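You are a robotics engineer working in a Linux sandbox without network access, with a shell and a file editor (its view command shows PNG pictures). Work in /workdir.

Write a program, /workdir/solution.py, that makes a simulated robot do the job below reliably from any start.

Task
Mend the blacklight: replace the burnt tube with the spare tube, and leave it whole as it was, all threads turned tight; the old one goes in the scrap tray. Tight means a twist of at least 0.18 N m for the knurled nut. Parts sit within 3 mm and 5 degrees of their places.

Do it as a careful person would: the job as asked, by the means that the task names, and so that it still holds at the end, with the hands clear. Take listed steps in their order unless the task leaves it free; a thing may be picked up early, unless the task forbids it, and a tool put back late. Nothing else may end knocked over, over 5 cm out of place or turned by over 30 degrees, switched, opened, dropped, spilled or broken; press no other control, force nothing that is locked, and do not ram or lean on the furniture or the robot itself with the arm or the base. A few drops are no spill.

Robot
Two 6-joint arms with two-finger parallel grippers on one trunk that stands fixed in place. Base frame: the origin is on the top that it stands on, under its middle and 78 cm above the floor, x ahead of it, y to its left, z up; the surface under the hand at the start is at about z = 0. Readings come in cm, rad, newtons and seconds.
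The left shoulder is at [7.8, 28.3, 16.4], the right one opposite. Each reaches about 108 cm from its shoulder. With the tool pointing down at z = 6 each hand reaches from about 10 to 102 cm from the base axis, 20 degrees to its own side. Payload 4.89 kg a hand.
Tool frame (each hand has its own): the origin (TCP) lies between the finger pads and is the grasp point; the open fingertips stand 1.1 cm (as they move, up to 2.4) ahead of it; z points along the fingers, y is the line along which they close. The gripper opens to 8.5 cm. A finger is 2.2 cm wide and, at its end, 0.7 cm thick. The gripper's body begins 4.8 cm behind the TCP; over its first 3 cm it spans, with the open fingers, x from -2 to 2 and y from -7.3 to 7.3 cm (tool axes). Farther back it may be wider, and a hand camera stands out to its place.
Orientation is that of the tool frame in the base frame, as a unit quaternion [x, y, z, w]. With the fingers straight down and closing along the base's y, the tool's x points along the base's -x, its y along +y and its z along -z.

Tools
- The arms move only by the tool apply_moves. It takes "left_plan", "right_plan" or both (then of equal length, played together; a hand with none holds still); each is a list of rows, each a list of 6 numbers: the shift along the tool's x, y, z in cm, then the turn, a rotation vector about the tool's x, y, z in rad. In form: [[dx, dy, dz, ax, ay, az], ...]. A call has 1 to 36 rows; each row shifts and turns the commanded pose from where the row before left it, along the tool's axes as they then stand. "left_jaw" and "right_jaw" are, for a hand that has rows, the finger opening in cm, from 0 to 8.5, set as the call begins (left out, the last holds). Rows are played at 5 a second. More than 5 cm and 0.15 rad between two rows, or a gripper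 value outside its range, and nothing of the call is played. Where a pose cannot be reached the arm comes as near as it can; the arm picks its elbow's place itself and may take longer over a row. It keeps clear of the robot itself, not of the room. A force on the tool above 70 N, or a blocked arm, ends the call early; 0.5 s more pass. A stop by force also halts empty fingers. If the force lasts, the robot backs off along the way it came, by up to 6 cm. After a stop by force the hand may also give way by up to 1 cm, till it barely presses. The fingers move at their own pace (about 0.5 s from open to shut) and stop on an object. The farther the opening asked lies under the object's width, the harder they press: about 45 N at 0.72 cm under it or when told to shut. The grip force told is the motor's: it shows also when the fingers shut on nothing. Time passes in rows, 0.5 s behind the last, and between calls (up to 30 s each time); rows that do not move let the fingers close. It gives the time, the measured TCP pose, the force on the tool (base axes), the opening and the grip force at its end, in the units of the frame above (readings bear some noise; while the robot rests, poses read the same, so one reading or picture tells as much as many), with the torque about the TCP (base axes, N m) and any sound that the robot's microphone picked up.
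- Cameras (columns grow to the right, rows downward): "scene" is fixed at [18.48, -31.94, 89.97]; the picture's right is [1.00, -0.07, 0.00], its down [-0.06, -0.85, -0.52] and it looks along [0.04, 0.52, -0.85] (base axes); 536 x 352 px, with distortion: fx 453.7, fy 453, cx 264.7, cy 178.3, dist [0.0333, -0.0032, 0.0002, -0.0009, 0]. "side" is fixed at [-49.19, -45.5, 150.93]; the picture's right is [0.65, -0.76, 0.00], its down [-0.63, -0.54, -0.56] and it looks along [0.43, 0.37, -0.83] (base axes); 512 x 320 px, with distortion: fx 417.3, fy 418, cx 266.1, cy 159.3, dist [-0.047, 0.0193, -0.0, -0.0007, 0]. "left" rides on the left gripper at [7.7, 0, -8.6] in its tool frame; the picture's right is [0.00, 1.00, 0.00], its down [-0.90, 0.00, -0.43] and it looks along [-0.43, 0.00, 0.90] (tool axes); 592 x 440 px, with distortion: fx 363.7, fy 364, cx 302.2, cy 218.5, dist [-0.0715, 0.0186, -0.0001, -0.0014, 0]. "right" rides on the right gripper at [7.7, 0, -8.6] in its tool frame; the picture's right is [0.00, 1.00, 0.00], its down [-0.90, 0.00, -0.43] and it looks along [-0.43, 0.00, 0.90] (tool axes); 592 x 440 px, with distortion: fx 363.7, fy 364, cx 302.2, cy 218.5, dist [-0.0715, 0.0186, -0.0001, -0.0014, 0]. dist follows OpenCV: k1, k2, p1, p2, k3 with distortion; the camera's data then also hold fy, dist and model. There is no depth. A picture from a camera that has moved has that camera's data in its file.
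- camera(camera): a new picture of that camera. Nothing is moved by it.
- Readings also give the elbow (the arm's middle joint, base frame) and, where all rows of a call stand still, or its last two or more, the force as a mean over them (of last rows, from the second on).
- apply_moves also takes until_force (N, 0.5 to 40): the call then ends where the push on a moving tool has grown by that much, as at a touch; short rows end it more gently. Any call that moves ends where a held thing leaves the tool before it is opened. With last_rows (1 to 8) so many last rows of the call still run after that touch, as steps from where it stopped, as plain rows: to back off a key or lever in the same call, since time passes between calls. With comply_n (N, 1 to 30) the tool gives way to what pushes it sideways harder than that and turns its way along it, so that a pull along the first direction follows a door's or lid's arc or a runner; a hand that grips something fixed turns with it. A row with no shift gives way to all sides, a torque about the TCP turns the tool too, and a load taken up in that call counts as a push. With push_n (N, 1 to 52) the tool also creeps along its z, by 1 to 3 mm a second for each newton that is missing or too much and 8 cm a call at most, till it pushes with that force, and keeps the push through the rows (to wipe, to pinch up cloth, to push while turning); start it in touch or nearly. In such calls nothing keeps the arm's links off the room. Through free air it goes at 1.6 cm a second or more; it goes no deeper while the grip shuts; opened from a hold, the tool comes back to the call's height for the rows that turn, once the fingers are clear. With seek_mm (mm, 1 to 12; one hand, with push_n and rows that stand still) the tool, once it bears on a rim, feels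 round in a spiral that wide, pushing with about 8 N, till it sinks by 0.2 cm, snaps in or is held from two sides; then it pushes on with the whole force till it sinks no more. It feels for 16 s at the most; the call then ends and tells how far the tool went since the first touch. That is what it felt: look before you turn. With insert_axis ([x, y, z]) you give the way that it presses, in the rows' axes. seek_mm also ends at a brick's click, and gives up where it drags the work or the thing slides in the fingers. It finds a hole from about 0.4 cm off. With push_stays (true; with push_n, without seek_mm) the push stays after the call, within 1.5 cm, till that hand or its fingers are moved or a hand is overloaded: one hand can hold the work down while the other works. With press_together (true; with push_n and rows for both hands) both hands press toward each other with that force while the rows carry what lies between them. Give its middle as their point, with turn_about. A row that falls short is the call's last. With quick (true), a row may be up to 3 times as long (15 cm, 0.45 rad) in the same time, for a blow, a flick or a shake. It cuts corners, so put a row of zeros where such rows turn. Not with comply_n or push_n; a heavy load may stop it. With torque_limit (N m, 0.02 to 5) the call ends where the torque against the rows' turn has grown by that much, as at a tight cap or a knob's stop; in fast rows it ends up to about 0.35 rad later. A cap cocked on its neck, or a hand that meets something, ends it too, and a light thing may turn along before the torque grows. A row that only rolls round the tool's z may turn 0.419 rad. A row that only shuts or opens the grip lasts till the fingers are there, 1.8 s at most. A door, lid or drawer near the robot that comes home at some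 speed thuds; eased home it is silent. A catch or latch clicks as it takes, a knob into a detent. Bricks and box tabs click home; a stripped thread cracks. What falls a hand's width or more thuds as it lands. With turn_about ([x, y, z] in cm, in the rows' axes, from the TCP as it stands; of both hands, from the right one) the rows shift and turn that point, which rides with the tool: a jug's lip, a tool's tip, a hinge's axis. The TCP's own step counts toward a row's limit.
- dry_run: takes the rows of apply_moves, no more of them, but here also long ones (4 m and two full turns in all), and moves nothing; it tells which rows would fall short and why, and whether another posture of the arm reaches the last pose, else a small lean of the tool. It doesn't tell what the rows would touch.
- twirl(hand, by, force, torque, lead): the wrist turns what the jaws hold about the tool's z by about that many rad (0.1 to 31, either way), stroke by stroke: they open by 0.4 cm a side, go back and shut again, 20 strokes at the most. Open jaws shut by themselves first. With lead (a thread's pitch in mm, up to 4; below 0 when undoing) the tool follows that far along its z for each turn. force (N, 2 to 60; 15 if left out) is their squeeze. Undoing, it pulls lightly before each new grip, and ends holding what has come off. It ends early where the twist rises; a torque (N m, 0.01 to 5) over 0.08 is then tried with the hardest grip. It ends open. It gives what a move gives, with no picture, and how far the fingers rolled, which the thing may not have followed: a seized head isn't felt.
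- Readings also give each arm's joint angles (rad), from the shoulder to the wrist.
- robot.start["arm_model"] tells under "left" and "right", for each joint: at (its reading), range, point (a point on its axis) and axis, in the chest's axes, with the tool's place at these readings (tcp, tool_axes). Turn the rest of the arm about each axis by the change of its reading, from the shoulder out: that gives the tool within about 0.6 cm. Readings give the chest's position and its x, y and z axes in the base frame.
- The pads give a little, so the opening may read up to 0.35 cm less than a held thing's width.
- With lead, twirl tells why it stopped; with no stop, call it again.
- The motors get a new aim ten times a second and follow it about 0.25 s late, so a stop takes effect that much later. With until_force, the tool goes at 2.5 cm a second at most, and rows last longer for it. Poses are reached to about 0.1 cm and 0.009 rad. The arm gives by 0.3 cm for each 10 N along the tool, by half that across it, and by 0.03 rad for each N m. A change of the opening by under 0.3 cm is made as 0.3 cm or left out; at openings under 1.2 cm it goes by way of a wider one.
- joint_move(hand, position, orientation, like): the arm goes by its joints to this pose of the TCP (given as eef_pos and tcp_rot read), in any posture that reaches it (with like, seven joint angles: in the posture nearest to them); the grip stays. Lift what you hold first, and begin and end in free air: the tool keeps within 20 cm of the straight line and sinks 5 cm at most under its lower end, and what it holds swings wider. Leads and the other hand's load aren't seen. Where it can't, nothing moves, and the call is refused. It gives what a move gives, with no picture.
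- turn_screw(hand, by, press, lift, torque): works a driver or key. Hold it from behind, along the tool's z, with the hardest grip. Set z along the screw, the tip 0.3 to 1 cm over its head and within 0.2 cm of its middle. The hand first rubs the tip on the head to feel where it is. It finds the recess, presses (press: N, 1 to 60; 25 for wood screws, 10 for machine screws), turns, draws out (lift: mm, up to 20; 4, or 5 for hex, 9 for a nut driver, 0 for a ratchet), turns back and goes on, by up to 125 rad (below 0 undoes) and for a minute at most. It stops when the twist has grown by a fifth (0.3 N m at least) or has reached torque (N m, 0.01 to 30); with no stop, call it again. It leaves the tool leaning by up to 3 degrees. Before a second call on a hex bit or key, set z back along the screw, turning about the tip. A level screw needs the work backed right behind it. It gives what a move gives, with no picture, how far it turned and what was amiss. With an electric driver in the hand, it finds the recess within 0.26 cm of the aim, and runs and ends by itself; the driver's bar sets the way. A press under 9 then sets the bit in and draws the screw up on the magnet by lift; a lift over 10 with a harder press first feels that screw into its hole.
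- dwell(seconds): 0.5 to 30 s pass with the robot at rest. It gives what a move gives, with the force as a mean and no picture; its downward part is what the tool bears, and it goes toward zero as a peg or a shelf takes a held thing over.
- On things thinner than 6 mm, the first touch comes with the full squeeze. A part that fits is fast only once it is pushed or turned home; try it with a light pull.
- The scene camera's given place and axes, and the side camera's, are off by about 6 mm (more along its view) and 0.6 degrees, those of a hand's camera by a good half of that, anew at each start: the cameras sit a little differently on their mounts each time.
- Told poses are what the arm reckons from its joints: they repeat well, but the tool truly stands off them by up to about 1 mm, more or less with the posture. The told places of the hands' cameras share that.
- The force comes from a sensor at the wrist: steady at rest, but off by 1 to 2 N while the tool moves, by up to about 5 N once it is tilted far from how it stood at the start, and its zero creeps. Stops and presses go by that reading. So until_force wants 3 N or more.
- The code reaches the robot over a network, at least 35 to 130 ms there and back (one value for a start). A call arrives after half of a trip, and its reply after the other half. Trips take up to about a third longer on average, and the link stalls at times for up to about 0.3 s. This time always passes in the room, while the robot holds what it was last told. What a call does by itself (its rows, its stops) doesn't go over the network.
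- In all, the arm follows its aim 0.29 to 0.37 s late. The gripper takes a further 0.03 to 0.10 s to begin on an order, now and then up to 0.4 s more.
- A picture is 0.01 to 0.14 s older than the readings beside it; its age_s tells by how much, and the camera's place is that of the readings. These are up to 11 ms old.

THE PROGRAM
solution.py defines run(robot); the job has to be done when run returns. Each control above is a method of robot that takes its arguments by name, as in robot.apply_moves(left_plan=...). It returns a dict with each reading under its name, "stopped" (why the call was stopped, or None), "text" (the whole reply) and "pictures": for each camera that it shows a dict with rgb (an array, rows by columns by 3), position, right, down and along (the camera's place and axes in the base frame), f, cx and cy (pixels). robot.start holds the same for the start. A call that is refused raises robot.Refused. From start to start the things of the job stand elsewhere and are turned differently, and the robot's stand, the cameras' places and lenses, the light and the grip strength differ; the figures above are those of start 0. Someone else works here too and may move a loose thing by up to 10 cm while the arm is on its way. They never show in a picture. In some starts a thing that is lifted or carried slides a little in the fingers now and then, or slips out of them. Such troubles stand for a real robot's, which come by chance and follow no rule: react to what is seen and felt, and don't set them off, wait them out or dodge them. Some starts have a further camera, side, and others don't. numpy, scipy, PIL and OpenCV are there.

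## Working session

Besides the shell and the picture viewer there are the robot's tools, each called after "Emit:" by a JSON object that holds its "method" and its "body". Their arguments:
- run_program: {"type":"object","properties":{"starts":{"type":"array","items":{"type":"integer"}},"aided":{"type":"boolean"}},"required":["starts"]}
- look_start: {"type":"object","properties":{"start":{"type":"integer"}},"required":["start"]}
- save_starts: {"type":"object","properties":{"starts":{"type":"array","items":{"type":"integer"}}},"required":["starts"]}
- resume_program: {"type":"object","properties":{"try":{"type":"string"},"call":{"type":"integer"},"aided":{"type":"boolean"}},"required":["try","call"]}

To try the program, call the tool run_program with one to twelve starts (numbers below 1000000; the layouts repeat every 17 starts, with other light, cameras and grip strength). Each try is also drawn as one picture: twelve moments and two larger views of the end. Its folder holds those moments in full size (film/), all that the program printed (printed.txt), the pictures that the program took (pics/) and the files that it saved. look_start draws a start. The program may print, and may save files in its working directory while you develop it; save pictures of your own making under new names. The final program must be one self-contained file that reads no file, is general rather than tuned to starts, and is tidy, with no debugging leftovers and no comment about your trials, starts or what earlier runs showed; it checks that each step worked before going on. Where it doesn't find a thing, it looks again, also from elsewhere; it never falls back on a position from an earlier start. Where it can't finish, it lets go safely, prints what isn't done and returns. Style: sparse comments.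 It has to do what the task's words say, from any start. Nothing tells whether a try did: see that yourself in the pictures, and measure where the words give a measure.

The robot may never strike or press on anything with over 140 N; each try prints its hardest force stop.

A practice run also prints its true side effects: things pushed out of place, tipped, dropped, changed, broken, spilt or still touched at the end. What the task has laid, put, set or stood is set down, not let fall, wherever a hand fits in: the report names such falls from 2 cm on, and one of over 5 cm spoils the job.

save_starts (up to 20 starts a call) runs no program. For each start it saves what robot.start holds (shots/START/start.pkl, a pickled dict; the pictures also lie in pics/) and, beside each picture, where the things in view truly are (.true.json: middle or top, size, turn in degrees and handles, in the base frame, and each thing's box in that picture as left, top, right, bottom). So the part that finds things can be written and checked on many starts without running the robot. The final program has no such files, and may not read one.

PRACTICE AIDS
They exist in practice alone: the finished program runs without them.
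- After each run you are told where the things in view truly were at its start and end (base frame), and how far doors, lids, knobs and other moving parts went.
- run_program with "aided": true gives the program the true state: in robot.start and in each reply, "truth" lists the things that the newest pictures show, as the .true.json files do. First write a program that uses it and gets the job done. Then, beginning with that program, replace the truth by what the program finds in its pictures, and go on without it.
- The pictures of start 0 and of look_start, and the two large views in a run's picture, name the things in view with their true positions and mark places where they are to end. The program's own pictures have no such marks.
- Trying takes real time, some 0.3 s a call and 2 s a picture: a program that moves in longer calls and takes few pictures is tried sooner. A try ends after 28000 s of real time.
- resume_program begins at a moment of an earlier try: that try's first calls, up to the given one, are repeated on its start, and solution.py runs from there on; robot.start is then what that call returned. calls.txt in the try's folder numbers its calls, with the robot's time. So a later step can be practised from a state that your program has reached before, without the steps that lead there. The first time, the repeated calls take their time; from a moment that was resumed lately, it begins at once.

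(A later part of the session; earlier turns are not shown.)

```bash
                                                               enumerate(openings(shape))):
        grip = frame([along, 0, 0], turn([0, pitch, 0])) @ down(0, 0, 0, 0)
        tips = corners(box(1.1, opening / 2 + 0.7, [fingertip(shape.width)] * 2))
        margin = 0.1 if lean else 0.25
        depth = (margin - shape.height / 2 - carry(twin @ grip, tips)[:, 2].min()) / -(twin @ grip)[2, 2]
        if depth < fingertip(shape.width) + 0.9 * abs(pitch) - 0.12:
            grip = grip @ frame(-UP * depth)
            tool = part.pose @ twin @ grip
            cost = 0.2 * abs(along - best_along(shape)) + 1.6 * abs(pitch) + 3 * lean + 0.2 * rank + unease(tool)
            found.append(Grasp(cost, tool, inverse(grip), opening))
    return sorted(found, key=lambda grasp: grasp.cost)


class Hand(Arm):
    """An arm with its camera and its load; hold is the load's pose in the frame of the aim."""

    def __init__(self, robot, name):
        super().__init__(robot, name)
        self.mount, self.load, self.hold = np.eye(4), None, None

    @property
    def pressing(self):
        return self.reading("finger_force") > 5

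    def has(self, shape):
        return self.pressing and abs(self.opening - shape.width) < 0.3

    def look(self):
        view = View(self.robot.camera(camera=self.name)["pictures"][self.name], self.mount)
        view.hide(self.pose, fingers(self.opening))
        return view

    def play(self, poses, jaw=None, **options):
        done = super().play(poses, jaw, **options)
        log_move(self, done)  # DEV
        if self.load:
            self.load.pose = self.aim @ self.hold
            if not self.pressing:
                self.load.lost, self.load = True, None
                log("SLIP")  # DEV
                raise Again
        return done

    def points(self):
        """Points of the tool and of its load, in the tool frame."""
        load = np.zeros((0, 3))
        if self.load:
            load = carry(self.hold, filled(box(*self.load.shape.size / 2), 1.0))
        return tool_points(self.opening), load

    def raised(self, pose, level):
        """The pose, high enough for the tool and its load to be above this level."""
        return shifted(pose, UP * max(0, level - carry(pose, np.vstack(self.points()))[:, 2].min()))

    def measure_hold(self, view):
        """Finds how the load sits in the fingers; False if it does not show."""
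        shape, pose = self.load.shape, self.aim @ self.hold
        spread = np.array([0.08, 0.04, 0.4, 0, 0.01, 0] if shape is NUT else [0.4, 0.06, 0.35, 0.01, 0.04, 0.008])
        match = locate(view, shape, pose, spread)
        if not match.good or match.edges < 0.62:
            slides = (-0.8, 0.8) if shape is NUT else (-7, -5, -3, -1.5, 0, 1.5, 3, 5, 7)
            wider = [locate(view, shape, pose @ frame([slide, 0, 0]), spread * [2.5, 1, 1.5, 1, 4, 1])
                     for slide in slides]
            best = max(wider, key=lambda fit: fit.score)
            match = best if best.score > match.score + 0.08 else match
        log("hold", match, self.load, inverse(self.aim) @ match.pose)  # DEV
        if match.good:
            self.load.pose, self.hold = match.pose, inverse(self.aim) @ match.pose
        return match.good


class Worker:
    """Finds, takes, carries and sets down parts. The right hand works; the left one fetches."""

    def __init__(self, robot):
        self.right, self.left = Hand(robot, "right"), Hand(robot, "left")
        self.hand = self.right
        self.bench = Bench([self.right.base, self.left.base])

    def use(self, hand):
        if hand is not self.hand:
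            self.hand.park()
            self.hand = hand
            hand.come_to(down(28, 22, 40, 0) if hand is self.left else down(25, 0, 42, 0))

    def is_clear(self, poses):
        tool, load = self.hand.points()
        points = np.vstack([tool, load])
        return all(self.bench.clearance(carry(pose, points), self.hand.load) > 0.7
                   and self.bench.clear_of_robot(carry(pose, load)) for pose in poses)

    def route(self, goal, *beyond):
        """Waypoints to a pose above the goal that pass over everything, if the arm can go on from there."""
        hand = self.hand
        if not all(hand.within_reach(pose) for pose in (goal, *beyond)):
            return None
        refused = 0
        for level, detour in product((4.0, 8.7, 9.7, 12.0) if hand.load else (11.5,), (False, True)):
            start, end = hand.raised(hand.aim, level), hand.raised(goal, level)
            ways = [start, end]
            if detour:
                middle = (start[:3, 3] + end[:3, 3]) / 2
                middle[0] = max(middle[0], 22)
                ways[1:1] = frame(middle, start[:3, :3]), frame(middle, end[:3, :3])
            poses = [pose for a, b in zip(ways, ways[1:]) for pose in hand.line(a, b, 1.5)]
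            if refused < 2 and self.is_clear([start, *poses]):
                if hand.can_go(*ways, goal, *beyond):
                    return ways
                refused += 1
        return None

    def travel(self, goal, jaw=None):
        ways = self.route(goal)
        return bool(ways) and self.hand.go(*ways, goal, jaw=jaw)

    def viewpoints(self, part):
        """Poses from which to look for a part: over its last place, then over the whole table."""
        if part.pose is not None and part is not self.bench.lamp:
            x, y, _ = part.pose[:3, 3]
            for hand, z, (shift, yaw) in product((self.right, self.left), (26, 33), ((1, 0), (-1, PI))):
                pose = down(np.clip(x + shift, 14, 30), y, z, yaw)
                if hand is self.right or y > 25:
                    yield hand, pose
        y = 0 if self.bench.lamp.pose is None else self.bench.lamp.pose[1, 3]
        for y in (y, 24, -20, 10, -8):
            yield self.right, down(26, y, 41, 0)
        for x, y, yaw in ((24, -8, PI), (24, 16, PI), (28, -34, -PI / 2)):
            yield self.right, down(x, y, 36, yaw)
        for x, y, yaw in ((30, 28, 0), (30, 46, 0), (28, 62, 0), (30, 40, PI)):
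            yield self.left, down(x, y, 36, yaw)

    def find(self, part):
        for hand, pose in self.viewpoints(part):
            if hand.within_reach(pose) and (hand is self.hand or not self.hand.load):
                self.use(hand)
                if self.travel(pose, None if hand.load else OPEN) and self.bench.search(hand.look(), part):
                    return
        raise Trouble(f"the {part.name} was not found")

    def look_over(self):
        """Takes a picture of the table round the lamp from high up."""
        self.use(self.right)
        if self.bench.lamp.lost:
            self.find(self.bench.lamp)
        x, y, _ = self.bench.lamp.pose[:3, 3]
        if not any(self.travel(down(x + 9, share * y, 40, 0), OPEN) for share in (1, 0.7, 0.3)):
            raise Trouble("the table cannot be looked over")
        self.bench.overview = self.right.look()

    def plan_grasp(self, part, failed):
        """The first grasp that has room and that an arm reaches, with the way there."""
        options = [grasp for grasp in grasps(part) if all(norm(grasp.tool - tool) > 0.1 for tool in failed)]
        for hand, low, high in ((self.right, 0, 1.3), (self.left, 0, 1.3), (self.right, 1.3, 2.6),
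                                (self.left, 1.3, 2.6), (self.right, 2.6, 9), (self.left, 2.6, 9)):
            if hand is self.left and part.pose[1, 3] < 20:
                continue
            tried = []
            for grasp in options:
                if not (low <= grasp.cost < high and hand.within_reach(grasp.tool)):
                    continue
                hover = grasp.tool @ frame(-UP * 7)
                hover = hover if tilt_of(grasp.tool) < PI - 0.1 else at_height(hover, max(14, hover[2, 3]))
                points = tool_points(grasp.opening)
                if any(norm(grasp.tool - tool) < 0.45 and grasp.tool[:3, :3].round(3).tolist() == tool[:3, :3].round(3).tolist() for tool in tried):
                    continue
                if all(self.bench.clearance(carry(grasp.tool, points - UP * back), part) > 0.05 for back in (0, 2, 4)):
                    self.use(hand)
                    tried.append(grasp.tool)
                    ways = self.route(hover, grasp.tool)
                    if ways:
                        return grasp, [*ways, hover]
        raise Trouble(f"the {part.name} lies where it cannot be gripped")

    def take(self, part):
        """Ends with the part in a hand, lifted off its place."""
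        bench, failed = self.bench, []
        for _ in range(10):
            if part in bench.mounted and bench.lamp.lost:
                self.find(bench.lamp)
            if part.lost:
                self.find(part)
            planned = part.pose
            grasp, ways = self.plan_grasp(part, failed)
            hand = self.hand
            log("grasp", None, part, None, hand.name, grasp.cost, grasp.opening, grasp.hold[:3, 3])  # DEV
            if not hand.go(*ways, jaw=grasp.opening):
                failed.append(grasp.tool)
            elif not bench.track(hand.look(), part):
                part.mistaken.append(planned)
            elif apart(planned, part.pose) < 1.5 and tilt_of(inverse(planned) @ part.pose) < 0.12:
                tool = part.pose @ inverse(planned) @ grasp.tool
                hand.go(tool @ inverse(grasp.tool) @ hand.aim, tool @ frame(-UP * 3))
                hand.touch(tool, 5, 0.5)
                if apart(hand.aim, tool) < 0.35:
                    hand.grip(squeeze(part.shape))
                    if hand.has(part.shape):
                        hand.load, hand.hold, part.mistaken = part, inverse(hand.aim) @ tool @ grasp.hold, []
                        return self.lift()
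                    hand.grip(grasp.opening)
                failed.append(grasp.tool)
                hand.go(ways[-1])
                bench.track(hand.look(), part)
        raise Trouble(f"the {part.name} could not be gripped")

    def lift(self):
        hand, bench = self.hand, self.bench
        part, (_, load) = hand.load, hand.points()
        if part in bench.mounted:
            bench.mounted.remove(part)
            if hand.touch(shifted(hand.aim, UP * 0.8), 25, 0.12 if part.shape not in PLATES else 0.4):
                raise Trouble(f"the {part.name} does not come off")
        axis = min(bench.pillars, key=lambda pillar: norm(hand.aim[:2, 3] - pillar[0]))[0]
        away = np.append(part.pose[:2, 3] - axis, 0) / norm(part.pose[:2, 3] - axis)
        for distance in range(9):
            if bench.clear_of_robot(carry(shifted(hand.aim, away * distance + UP * 5), load)):
                break
        if distance:
            hand.go(shifted(hand.aim, UP * 0.4), shifted(hand.aim, away * (distance + 0.5) + UP * 0.6), step=0.8)
        level = next(level for level in (4.0, 8.7, 9.7, 12.0)
                     if level == 12 or self.is_clear([hand.raised(hand.aim, level)]) and level > part.pose[2, 3])
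        hand.go(hand.raised(hand.aim, level), step=2.5)
        return hand.measure_hold(hand.look())

    def plan_placing(self, goal, turns=None):
        """How to turn the load so that the hand has room at the goal, its opening there, and the way."""
        hand, shape = self.hand, self.hand.load.shape

        def cost(option):
            tool = goal @ option[0] @ inverse(hand.hold)
            return 3 * option[1] + unease(tool) + 0.05 * abs(hand.posture(tool)[1] - hand.posture(hand.aim)[1])

        for twin, lean in sorted(turns or twins(shape), key=cost):
            tool = goal @ twin @ inverse(hand.hold)
            for opening in openings(shape)[bool(lean):]:
                if self.bench.clearance(carry(shifted(tool, UP * (0.2 + 1.5 * lean)), tool_points(opening)),
                                        hand.load) > 0.05:
                    ways = self.route(tool)
                    if ways:
                        return twin, lean, opening, ways
                    break
        return None

    def line_up(self, base, seat, gap, tolerance):
        """Brings the load to this gap over its seat on the base, measuring both in the same pictures."""
        hand = self.hand
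        ends = corners(box(*hand.load.shape.size / 2))
        for attempt in range(5):
            view = hand.look()
            if not hand.measure_hold(view) and tolerance < 0.2:
                return False
            view.hide(hand.load.pose, hand.load.shape.bulk)
            if base in self.bench.parts and not self.bench.track(view, base):
                return False
            wanted = shifted(base.pose @ seat, UP * gap)
            miss = carry(wanted, ends) - carry(hand.load.pose, ends)
            if np.linalg.norm(miss * [1, 1, 0.3], axis=1).max() < tolerance * (1 + attempt / 3):
                break
            tool = wanted @ inverse(hand.hold)
            if not hand.go(at_height(tool, max(tool[2, 3], hand.aim[2, 3])), tool, step=2.5):
                return False
            if tolerance >= 0.2:
                break
        return True

    def let_go(self, opening, rise=0.0):
        hand = self.hand
        if rise:
            hand.go(shifted(hand.aim, UP * rise), settle=0)
        hand.load.lost, hand.load = False, None
        hand.grip(opening)
        back = hand.aim @ frame(-UP * 3)
        hand.go(back, at_height(back, max(14, back[2, 3] + 4)), step=2.5)

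    def lay(self, base, seat):
        """Sets the load down at a seat on the base. None if the hand cannot get there."""
        hand, part = self.hand, self.hand.load
        plan = self.plan_placing(base.pose @ seat)
        if not plan:
            return None
        twin, lean, opening, ways = plan
        if not (hand.go(*ways) and self.line_up(base, seat @ twin, 1.2, 0.3)):
            return False
        hand.touch(shifted(hand.aim, -UP * (part.pose[2, 3] - part.shape.height / 2 + 0.4)))
        self.let_go(opening, 1.2 * lean)
        part.pose = base.pose @ seat
        return self.bench.track(hand.look(), part) and apart(part.pose, base.pose @ seat) < 3

    def lay_aside(self, near, yaws, fit=lambda spot: True):
        """Sets the load down on a free spot of the table."""
        spots = filter(fit, self.bench.free_spots(self.hand.load, near, yaws))
        for spot, _ in zip(spots, range(40)):
            laid = self.lay(Part(TRAY, spot), np.eye(4))
            if laid is not None:
                return laid
        raise Trouble(f"there is no room to set the {self.hand.load.name} down")
E
cat > src/g_job.py <<'E'


# ---------------------------------------------------------------- the job

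STROKE, THREAD_LEAD, NUT_FREE, NUT_FIRM = 2 * ROLL_MAX, 0.1 / (2 * PI), 3.5, 1.8
TIGHT = 0.32


class Job(Worker):
    def __init__(self, robot):
        super().__init__(robot)
        bench = self.bench
        self.pile = []
        self.steps = [("look the work over", self.survey)]
        self.steps += [("take a nut off", self.nut_off, nut) for nut in bench.nuts]
        self.steps += [(f"take the {plate.name} off", self.plate_off, plate) for plate in bench.plates[::-1]]
        self.steps += [("put the burnt tube in the scrap tray", self.scrap), ("fit the spare tube", self.tube_in)]
        self.steps += [(f"put the {plate.name} back", self.plate_on, plate) for plate in bench.plates]
        self.steps += [("screw a nut on tight", self.nut_on, nut) for nut in bench.nuts[::-1]]
        self.steps += [("check the result", self.inspect)]

    def run(self):
        """Does each step till it has worked."""
        while self.steps:
            _, step, *parts = self.steps[0]
            log("STEP", None, None, None, self.steps[0][0])  # DEV
            for _ in range(10):
                try:
                    if step(*parts):
                        break
                except Again:
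                    continue
            else:
                raise Trouble("it did not work after several tries")
            self.steps.pop(0)

    def give_up(self):
        """Sets down what is held and takes the hand away."""
        hand = self.hand
        try:
            if hand.load:
                hand.touch(at_height(hand.aim, 1.5))
                self.let_go(openings(hand.load.shape)[-1])
        except Again:
            pass
        hand.grip(min(OPEN, hand.opening + 0.8))
        hand.go(at_height(hand.aim, max(30, hand.aim[2, 3])))

    def on_lamp(self, x, y):
        return carry(self.bench.lamp.pose, [x, y, 0])

    def survey(self):
        bench, hand = self.bench, self.right
        if bench.lamp.pose is None:
            self.left.park()
            hand.come_to(down(25, 0, 42, 0))
        self.find(bench.lamp)
        shape, views = bench.lamp_as_built(True), []
        for x, y, z, yaw in ((0, 0, 24, 0.5), (0, 0, 14, 0.5), (4, 0, 22, 0), (0, 1, 14, -0.5), (0, 4, 24, -0.5),
                             (-4, 0, 22, 1.03)):
            if self.travel(bench.lamp.pose @ down(x, y, z, yaw * PI), OPEN):
                views.append(hand.look())
        if len(views) < 4:
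            return False
        mount, pose, worst = calibrate(views, shape, bench.lamp.pose, hand.mount)
        log("calibrated", None, None, None, worst, mount[:3, 3], rotvec(mount[:3, :3]))  # DEV
        if worst < 0.5:
            return False
        hand.mount = mount
        bench.place_lamp(pose)
        self.look_over()
        for part in (bench.tray, bench.spare):
            if not bench.search(bench.overview, part):
                self.find(part)
        return True

    def holding(self, part):
        if self.hand.load is not part:
            self.take(part)

    def holding_well(self, part):
        """Takes the part; True if it then sits in the right hand as it must for fitting."""
        self.holding(part)
        hand = self.hand
        grip = inverse(hand.hold)
        slack = 0.2 if part.shape is NUT else 3.0 if part.shape in PLATES else 1.3
        if (hand is self.right and abs(grip[0, 3] - best_along(part.shape)) < slack and tilt_of(grip) > PI - 0.13
                and grip[2, 3] < fingertip(part.shape.width) + 0.25):
            return True
        self.lay_handy()
        return False

    def lay_handy(self):
        """Sets the load down where the right hand can grip it plainly."""
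        part, yaw = self.hand.load, yaw_of(self.bench.lamp.pose)

        def handy(spot):
            return all(norm(spot[:2, 3] - hand.base[:2]) > 21 for hand in (self.right, self.left)) and \
                self.right.within_reach(down(*spot[:2, 3], 12, -PI / 2))

        log("RELAY", None, part)  # DEV
        self.lay_aside(part.pose[:3, 3] * [0.5, 0.5, 0] + self.on_lamp(0, 8) / 2, [yaw, yaw + PI / 2], handy)

    def rolled(self, spot, roll):
        """The right hand's pose over a spot with its wrist rolled so far."""
        hand = self.right
        return hand.around_base(*hand.polar(down(*spot, 0))[:3], roll)

    def roll_to(self, roll, jaw, threaded=True, **options):
        hand = self.right
        angle = roll - hand.polar(hand.aim)[3]
        return hand.stroke(angle, angle * THREAD_LEAD * threaded, jaw, **options)

    def pull_test(self):
        """True if the nut in the fingers is fast on its stud; if it is not, it ends a little above it."""
        hand = self.right
        start = hand.aim
        fast = hand.touch(shifted(start, UP * 0.7), 3, 0.2)
        if fast:
            hand.go(start, settle=0)
        return fast

    def nut_off(self, nut):
        bench, hand = self.bench, self.right
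        if nut in bench.mounted:
            self.look_over()
            depth = fingertip(NUT.width) - 0.55
            if not self.travel(self.rolled(nut.pose[:3, 3] + UP * 7, ROLL_MAX), NUT_FREE):
                raise Trouble("a nut is out of reach")
            if not bench.track(hand.look(), nut):
                return False
            tool = self.rolled(nut.pose[:3, 3] + UP * depth, ROLL_MAX)
            hand.go(at_height(tool, hand.aim[2, 3]), shifted(tool, UP * 2.5))
            if hand.touch(tool, 5, 0.5) and apart(hand.aim, tool) > 0.3:
                return False
            for stroke in range(16):
                self.roll_to(-ROLL_MAX, squeeze(NUT) if stroke else NUT_FIRM)
                if not hand.pressing:
                    bench.mounted.remove(nut)
                    nut.lost = True
                    return False
                if stroke >= 3 and not self.pull_test():
                    break
                self.roll_to(ROLL_MAX, NUT_FREE, False)
            else:
                raise Trouble("a nut does not come off")
            bench.mounted.remove(nut)
            hand.load, hand.hold = nut, inverse(down(0, 0, depth, 0))
            self.lift()
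        self.holding(nut)
        end = bench.seats[nut][0, 3] / STUD_X

        def off_the_way(spot):
            return abs(carry(inverse(bench.lamp.pose), spot[:3, 3])[0]) > PLATE_END + 4

        return self.lay_aside(self.on_lamp(15.5 * end, 4), [0], off_the_way)

    def plate_off(self, plate):
        bench = self.bench
        if not self.hand.load:
            self.look_over()
            if self.pile and not (bench.track(bench.overview, self.pile[-1]) or self.find(self.pile[-1])):
                return False
        self.holding(plate)
        laid = None
        if self.pile and not self.pile[-1].lost and tilt_of(self.pile[-1].pose) < 0.02:
            below = self.pile[-1]
            laid = self.lay(Part(TRAY, below.pose), frame(UP * (below.shape.top + plate.shape.top)))
        if laid is None:
            yaw = yaw_of(bench.lamp.pose)
            laid = self.lay_aside(self.on_lamp(0, 9.6), [yaw])
        if laid:
            self.pile.append(plate)
        return laid

    def scrap(self):
        bench, tube, tray = self.bench, self.bench.burnt, self.bench.tray
        if tray.lost:
            self.find(tray)
        self.holding(tube)
        for x, y in ((0, 0), (-1.2, 1.2), (1.2, 1.2), (-1.2, -1.2), (1.2, -1.2)):
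            laid = self.lay(tray, frame([x, y, TRAY_FLOOR - TRAY.top + 0.8]))
            if laid is not None:
                return not tube.lost and self.in_tray(tube)
        raise Trouble("the scrap tray is out of reach")

    def in_tray(self, tube):
        ends = carry(inverse(self.bench.tray.pose) @ tube.pose, [[-6.8, 0, 0], [6.8, 0, 0]])
        return bool(np.all(abs(ends[:, :2]) < TRAY.size[:2] / 2) and np.all(ends[:, 2] < 0.7))

    def offer(self, part, seat, gap, turns=None):
        """Takes the part and lines it up over its seat on the lamp; gives the opening for letting go."""
        bench = self.bench
        if bench.lamp.lost:
            self.find(bench.lamp)
        if not self.holding_well(part):
            return None
        plan = self.plan_placing(bench.lamp.pose @ seat, turns and turns())
        if plan:
            twin, _, opening, ways = plan
            if self.hand.go(*ways) and self.line_up(bench.lamp, seat @ twin, gap, 0.06):
                return opening
            if bench.lamp.lost:
                return None
        self.hand.go(self.hand.raised(self.hand.aim, 9.7))
        self.lay_handy()
        return None

    def is_seated(self, part, view):
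        """Whether the picture shows the part at its seat on the lamp."""
        bench = self.bench
        if not bench.track(view, bench.lamp):
            return False
        seat = bench.seat(part)
        spread = [0.15, 0.15, 0.3, 0, 0, 0] if part.shape is NUT else [0.2, 0.2, 0.3, 0.01, 0.02, 0.02]
        match = locate(view, part.shape, seat, spread)
        log("seated?", match, part, inverse(seat) @ match.pose)  # DEV
        ends = corners(box(part.shape.size[0] / 2, 0, 0))
        return match.good and bool(np.all(abs(carry(match.pose, ends) - carry(seat, ends)) < [0.35, 0.35, 0.4]))

    def confirm(self, part):
        """After letting go: looks whether the part sits at its place, if need be from another side."""
        bench, hand = self.bench, self.right
        part.pose = bench.seat(part)
        for yaw in (None, 0.5 * PI, -0.5 * PI):
            if yaw is not None and not self.travel(bench.lamp.pose @ down(0, 0, 20, yaw), OPEN):
                continue
            if self.is_seated(part, hand.look()):
                bench.mounted.add(part)
                return True
        part.lost = True
        return False

    def tube_in(self):
        bench, hand, tube = self.bench, self.right, self.bench.spare
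        opening = self.offer(tube, bench.seats[tube], 2.3, lambda: [t for t in twins(SPARE) if not t[1]])
        if not opening:
            return False
        rest = hand.force[2]
        hand.touch(shifted(hand.aim, UP * (TUBE_Z - tube.pose[2, 3])))
        snapped = hand.heard("snap")
        for _ in range(20):
            if snapped or hand.force[2] - rest > 25:
                break
            hand.go(shifted(hand.aim, -UP * 0.07), settle=2)
            snapped = hand.heard("snap")
        log("snapped", None, tube, None, snapped, tube.pose[2, 3])  # DEV
        if not snapped and tube.pose[2, 3] > TUBE_Z:
            hand.go(hand.raised(hand.aim, 8.7), step=1.5)
            return False
        self.let_go(opening)
        return self.confirm(tube)

    def plate_on(self, plate):
        bench, hand = self.bench, self.right
        seat = bench.seats[plate]
        aside = np.append(RANDOM.normal(size=2) * 0.06, 0) * bool(plate.mistaken)
        opening = self.offer(plate, shifted(seat, aside), STUD_TOP + 0.7 + plate.shape.top - seat[2, 3])
        if not opening:
            return False
        for z in (STUD_TOP + plate.shape.top - 0.8, seat[2, 3] - 0.4):
            hand.touch(shifted(hand.aim, UP * (z - plate.pose[2, 3])), 4, 0.3)
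            seen = hand.measure_hold(hand.look())
            if not seen or tilt_of(plate.pose) > 0.035 or plate.pose[2, 3] > max(z, seat[2, 3]) + 0.4:
                log("CAUGHT", None, plate)  # DEV
                plate.mistaken.append(plate.pose)
                hand.go(hand.raised(hand.aim, 8.7), step=1.5)
                return False
        self.let_go(opening)
        return self.confirm(plate)

    def nut_on(self, nut):
        bench, hand = self.bench, self.right
        aside = np.append(RANDOM.normal(size=2) * 0.07, 0) * bool(nut.mistaken)
        entry = at_height(shifted(bench.seats[nut], aside), STUD_TOP + NUT.top)

        def wound_back():
            tool = self.rolled(carry(bench.lamp.pose, entry[:3, 3]) + UP * 2, -ROLL_MAX)
            return [(flat(0, 0, 0, yaw_of(tool) - yaw_of(bench.lamp.pose)), 0.0)]

        if not self.offer(nut, entry, 0.7, wound_back):
            return False
        hand.touch(shifted(hand.aim, -UP * 1.5), 3, 0.3)
        hand.go(shifted(hand.aim, -UP * 0.06))
        self.roll_to(ROLL_MAX, None, torque_limit=0.15)
        if not self.pull_test():
            log("NOT ENGAGED", None, nut)  # DEV
            nut.mistaken.append(nut.pose)
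            return False
        hand.load = None
        bench.mounted.add(nut)
        for _ in range(12):
            self.roll_to(-ROLL_MAX, NUT_FREE, False)
            if not self.roll_to(ROLL_MAX, squeeze(NUT), torque_limit=0.12):
                break
        tight = self.tighten()
        hand.grip(NUT_FREE)
        hand.go(shifted(hand.aim, UP * 6), step=2.5)
        if not (tight and self.confirm(nut)):
            raise Trouble("a nut does not go down tight")
        return True

    def tighten(self):
        hand = self.right
        for _ in range(4):
            self.roll_to(min(hand.polar(hand.aim)[3] - 0.1, 0.8), NUT_FREE, False)
            rest = hand.reading("torque")[2]
            hand.grip(NUT_FIRM)
            for _ in range(40):
                hand.play([hand.aim @ frame(axes=turn(UP * 0.05))] * 2)
                log("twist", None, None, None, hand.reading("torque")[2] - rest)  # DEV
                if hand.reading("torque")[2] - rest > TIGHT:
                    return True
        return False

    def inspect(self):
        bench = self.bench
        self.look_over()
        match = locate(bench.overview, bench.lamp_as_built(True), bench.lamp.pose, [0.4, 0.4, 0, 0, 0, 0.02])
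        log("final", match, bench.lamp)  # DEV
        return match.good or self.find(bench.lamp) or True


def run(robot):
    job = Job(robot)
    log_start(robot, job)  # DEV
    try:
        job.run()
    except (Trouble, robot.Refused) as trouble:
        log("TROUBLE", None, None, None, trouble)  # DEV
        job.give_up()
        print(f"Stopped, because {trouble}. Not done: " + "; ".join(step[0] for step in job.steps) + ".")
    else:
        print("The blacklight is mended and the burnt tube lies in the scrap tray.")
E
cat > src/h_dev.py <<'E'


import pickle as _pickle, time as _time
_D = dict(truth=[], t=0, meta=[], n=0, f=None)
np.set_printoptions(precision=2, suppress=True, linewidth=200)


def _out(text):
    if _D["f"] is None:
        _D["f"] = open("log.txt", "w")
    _D["f"].write(f"{_D['t']:6.1f} {text}\n"); _D["f"].flush()


def log(tag, match=None, part=None, rel=None, *rest):
    text = tag
    if part is not None:
        text += " " + part.name
    if match is not None:
        p = match.pose
        text += f" #{_D['n']} {'ok' if match.good else 'BAD'} e{match.edges:.2f} c{match.colour:.2f} s{match.shown:.2f} at {p[:3,3]} y{np.degrees(yaw_of(p)):.1f} t{np.degrees(tilt_of(p)):.1f}"
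        name = {"blacklight": "blacklight housing"}.get(part.name, part.name)
        c = [t for t in _D["truth"] if t["name"] == name and "centre" in t]
        if c:
            t = min(c, key=lambda t: norm(np.subtract(t["centre"], p[:3, 3])))
            e = p[:3, 3] - t["centre"]
            if name == "blacklight housing": e[2] = 0
            text += f" ERR {e} {np.degrees(wrap(2 * (yaw_of(p) - np.radians(t['yaw']))) / 2) * (part.shape is not NUT):.1f} tt{t['tilt']}"
    if rel is not None:
        text += f" rel {rel[:3,3]}"
    for r in rest:
        text += " " + (f"{r:.3f}" if isinstance(r, float) else str(r))
    _out(text)


def log_move(hand, done):
    r = hand.reply
    _D["t"] = r["t"]
    extra = " | ".join(l for l in r["text"].split("\n") if not l.startswith(("left", "right_", "chest", "head", "t:", "right joints", "truth")))
    _out(f"   mv {hand.name[0]} {hand.pose[:3,3]} y{np.degrees(yaw_of(hand.pose)):.0f} e{hand.pose[:3,3]-hand.aim[:3,3]} F{hand.force} T{np.array(hand.reading('torque'))} o{hand.opening} g{hand.reading('finger_force')} {'' if done else 'STOP'} {extra[:90]}")


def log_start(robot, job):
    def look(self):
        r = self.robot.camera(camera=self.name)
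        pic = r["pictures"][self.name]
        _D["truth"], _D["n"], _D["t"] = r.get("truth", []), _D["n"] + 1, r["t"]
        _D["meta"].append(dict(tag=job.steps[0][0], hand=self.name, tool=self.pose, opening=self.opening, truth=_D["truth"], mount=self.mount,
                               pic={k: v for k, v in pic.items() if k != "rgb"}, t=r["t"]))
        _pickle.dump(_D["meta"], open("meta.pkl", "wb"))
        view = View(pic, self.mount)
        view.hide(self.pose, fingers(self.opening))
        return view
    Hand.look = look
E
cat > build.py <<'E'
import sys,re
dev='dev' in sys.argv
files=['a_motion','b_view','c_shapes','d_match','e_bench','f_hands','g_job']+(['h_dev'] if dev else [])
s=''.join(open(f'/workdir/src/{f}.py').read().rstrip('\n')+'\n' for f in files)
if not dev: s=''.join(l for l in s.splitlines(True) if not l.rstrip().endswith('# DEV'))
compile(s,'solution.py','exec')
open('/workdir/solution.py','w').write(s); print(len(s.splitlines()),'lines')
E
python3 build.py dev; python3 -m pyflakes solution.py 2>&1 | head
```

```text
1643 lines
python3.13: No module named pyflakes
```

Emit:
{"method": "run_program", "body": {"starts": [3,11], "aided": true}}

```text
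start 3: the program crashed; ended at 14 s after 7 calls; force stops 0; side effects: none; picture: runs/013_start3/film.png
truly, at the start (base frame, cm): tube guard middle [18.0, 0.0, 5.0], turned -90.0 degrees; filter pane middle [18.0, 0.0, 5.8], turned -90.0 degrees; lamp bezel middle [18.0, 0.0, 6.7], turned -90.0 degrees; spare tube middle [23.6, 30.1, 1.1], turned -176.0 degrees; knurled nut middle [18.0, 9.0, 7.9], turned -90.0 degrees; knurled nut middle [18.0, -9.0, 7.9], turned -90.0 degrees; scrap top [25.0, -29.0, 0.4], turned -90.0 degrees; leaflet middle [44.3, 1.6, 13.3], turned -82.0 degrees; blacklight housing middle [18.0, 0.0, 3.9], turned -90.0 degrees; tube cradle middle [16.3, 30.0, 1.1], turned -115.0 degrees
truly, at the end (base frame, cm): tube guard middle [18.0, 0.0, 5.0], turned -90.0 degrees; filter pane middle [18.0, 0.0, 5.8], turned -90.0 degrees; lamp bezel middle [18.0, 0.0, 6.7], turned -90.0 degrees; spare tube middle [23.6, 30.1, 1.1], turned -176.0 degrees; knurled nut middle [18.0, 9.0, 7.9], turned -90.0 degrees; knurled nut middle [18.0, -9.0, 7.9], turned -90.0 degrees; scrap top [25.0, -29.0, 0.4], turned -90.0 degrees; leaflet middle [44.3, 1.6, 13.3], turned -82.0 degrees; blacklight housing middle [18.0, 0.0, 3.9], turned -90.0 degrees
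Traceback (most recent call last):
  File "solution.py", line 1584, in run
    job.run()
    ~~~~~~~^^
  File "solution.py", line 1285, in run
    if step(*parts):
       ~~~~^^^^^^^^
  File "solution.py", line 1313, in survey
    self.find(bench.lamp)
    ~~~~~~~~~^^^^^^^^^^^^
  File "solution.py", line 1097, in find
    if self.travel(pose, None if hand.load else OPEN) and self.bench.search(hand.look(), part):
                                                                            ~~~~~~~~~^^
  File "solution.py", line 1636, in look
    _D["truth"], _D["n"], _D["t"] = r.get("truth", []), _D["n"] + 1, r["t"]
                                                                     ~^^^^^
KeyError: 't'

start 11: the program crashed; ended at 15 s after 7 calls; force stops 0; side effects: none; picture: runs/013_start11/film.png
truly, at the start (base frame, cm): tube guard middle [18.0, 0.0, 5.0], turned -90.0 degrees; filter pane middle [18.0, 0.0, 5.8], turned -90.0 degrees; lamp bezel middle [18.0, 0.0, 6.7], turned -90.0 degrees; spare tube middle [15.8, 22.5, 0.8], turned -46.0 degrees; knurled nut middle [18.0, 9.0, 7.9], turned -90.0 degrees; knurled nut middle [18.0, -9.0, 7.9], turned -90.0 degrees; scrap top [25.0, -29.0, 0.4], turned -90.0 degrees; leaflet middle [43.4, -10.4, 13.3], turned -84.0 degrees
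truly, at the end (base frame, cm): tube guard middle [18.0, 0.0, 5.0], turned -90.0 degrees; filter pane middle [18.0, 0.0, 5.8], turned -90.0 degrees; lamp bezel middle [18.0, 0.0, 6.7], turned -90.0 degrees; spare tube middle [15.8, 22.5, 0.8], turned -46.0 degrees; knurled nut middle [18.0, 9.0, 7.9], turned -90.0 degrees; knurled nut middle [18.0, -9.0, 7.9], turned -90.0 degrees; scrap top [25.0, -29.0, 0.4], turned -90.0 degrees; leaflet middle [43.4, -10.4, 13.3], turned -84.0 degrees; blacklight housing middle [18.0, 0.0, 3.9], turned -90.0 degrees
Traceback (most recent call last):
  File "solution.py", line 1584, in run
    job.run()
    ~~~~~~~^^
  File "solution.py", line 1285, in run
    if step(*parts):
       ~~~~^^^^^^^^
  File "solution.py", line 1313, in survey
    self.find(bench.lamp)
    ~~~~~~~~~^^^^^^^^^^^^
  File "solution.py", line 1097, in find
    if self.travel(pose, None if hand.load else OPEN) and self.bench.search(hand.look(), part):
                                                                            ~~~~~~~~~^^
  File "solution.py", line 1636, in look
    _D["truth"], _D["n"], _D["t"] = r.get("truth", []), _D["n"] + 1, r["t"]
                                                                     ~^^^^^
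KeyError: 't'
```

```bash
cd /workdir; sed -i 's/_D\["n"\] + 1, r\["t"\]/_D["n"] + 1, r.get("t", _D["t"])/; s/t=r\["t"\]))/t=_D["t"]))/' src/h_dev.py; python3 build.py dev
```

```text
1643 lines
```

Emit:
{"method": "run_program", "body": {"starts": [3], "aided": true}}

```text
start 3: the program ran to its end; ended at 512 s after 373 calls; force stops 0; side effects: none; picture: runs/014_start3/film.png
truly, at the start (base frame, cm): tube guard middle [18.0, 0.0, 5.0], turned -90.0 degrees; filter pane middle [18.0, 0.0, 5.8], turned -90.0 degrees; lamp bezel middle [18.0, 0.0, 6.7], turned -90.0 degrees; spare tube middle [23.6, 30.1, 1.1], turned -176.0 degrees; knurled nut middle [18.0, 9.0, 7.9], turned -90.0 degrees; knurled nut middle [18.0, -9.0, 7.9], turned -90.0 degrees; scrap top [25.0, -29.0, 0.4], turned -90.0 degrees; leaflet middle [44.3, 1.6, 13.3], turned -82.0 degrees; blacklight housing middle [18.0, 0.0, 3.9], turned -90.0 degrees; tube cradle middle [16.3, 30.0, 1.1], turned -115.0 degrees
truly, at the end (base frame, cm): tube guard middle [18.0, 0.0, 5.0], turned -90.0 degrees; filter pane middle [27.3, -0.2, 1.3], turned -90.0 degrees; lamp bezel middle [27.3, -0.1, 0.4], turned -90.0 degrees; spare tube middle [18.0, -0.1, 3.2], turned -90.0 degrees; knurled nut middle [21.8, 15.5, 0.8], turned -44.0 degrees; knurled nut middle [26.2, -14.4, 0.8], turned -19.0 degrees; burnt tube middle [24.9, -29.0, 1.2], turned -89.0 degrees; scrap top [25.0, -29.0, 0.4], turned -90.0 degrees; tube cradle middle [16.3, 30.0, 1.1], turned -115.0 degrees
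Stopped, because the blacklight was not found. Not done: put the tube guard back; put the filter pane back; put the lamp bezel back; screw a nut on tight; screw a nut on tight; check the result.
```

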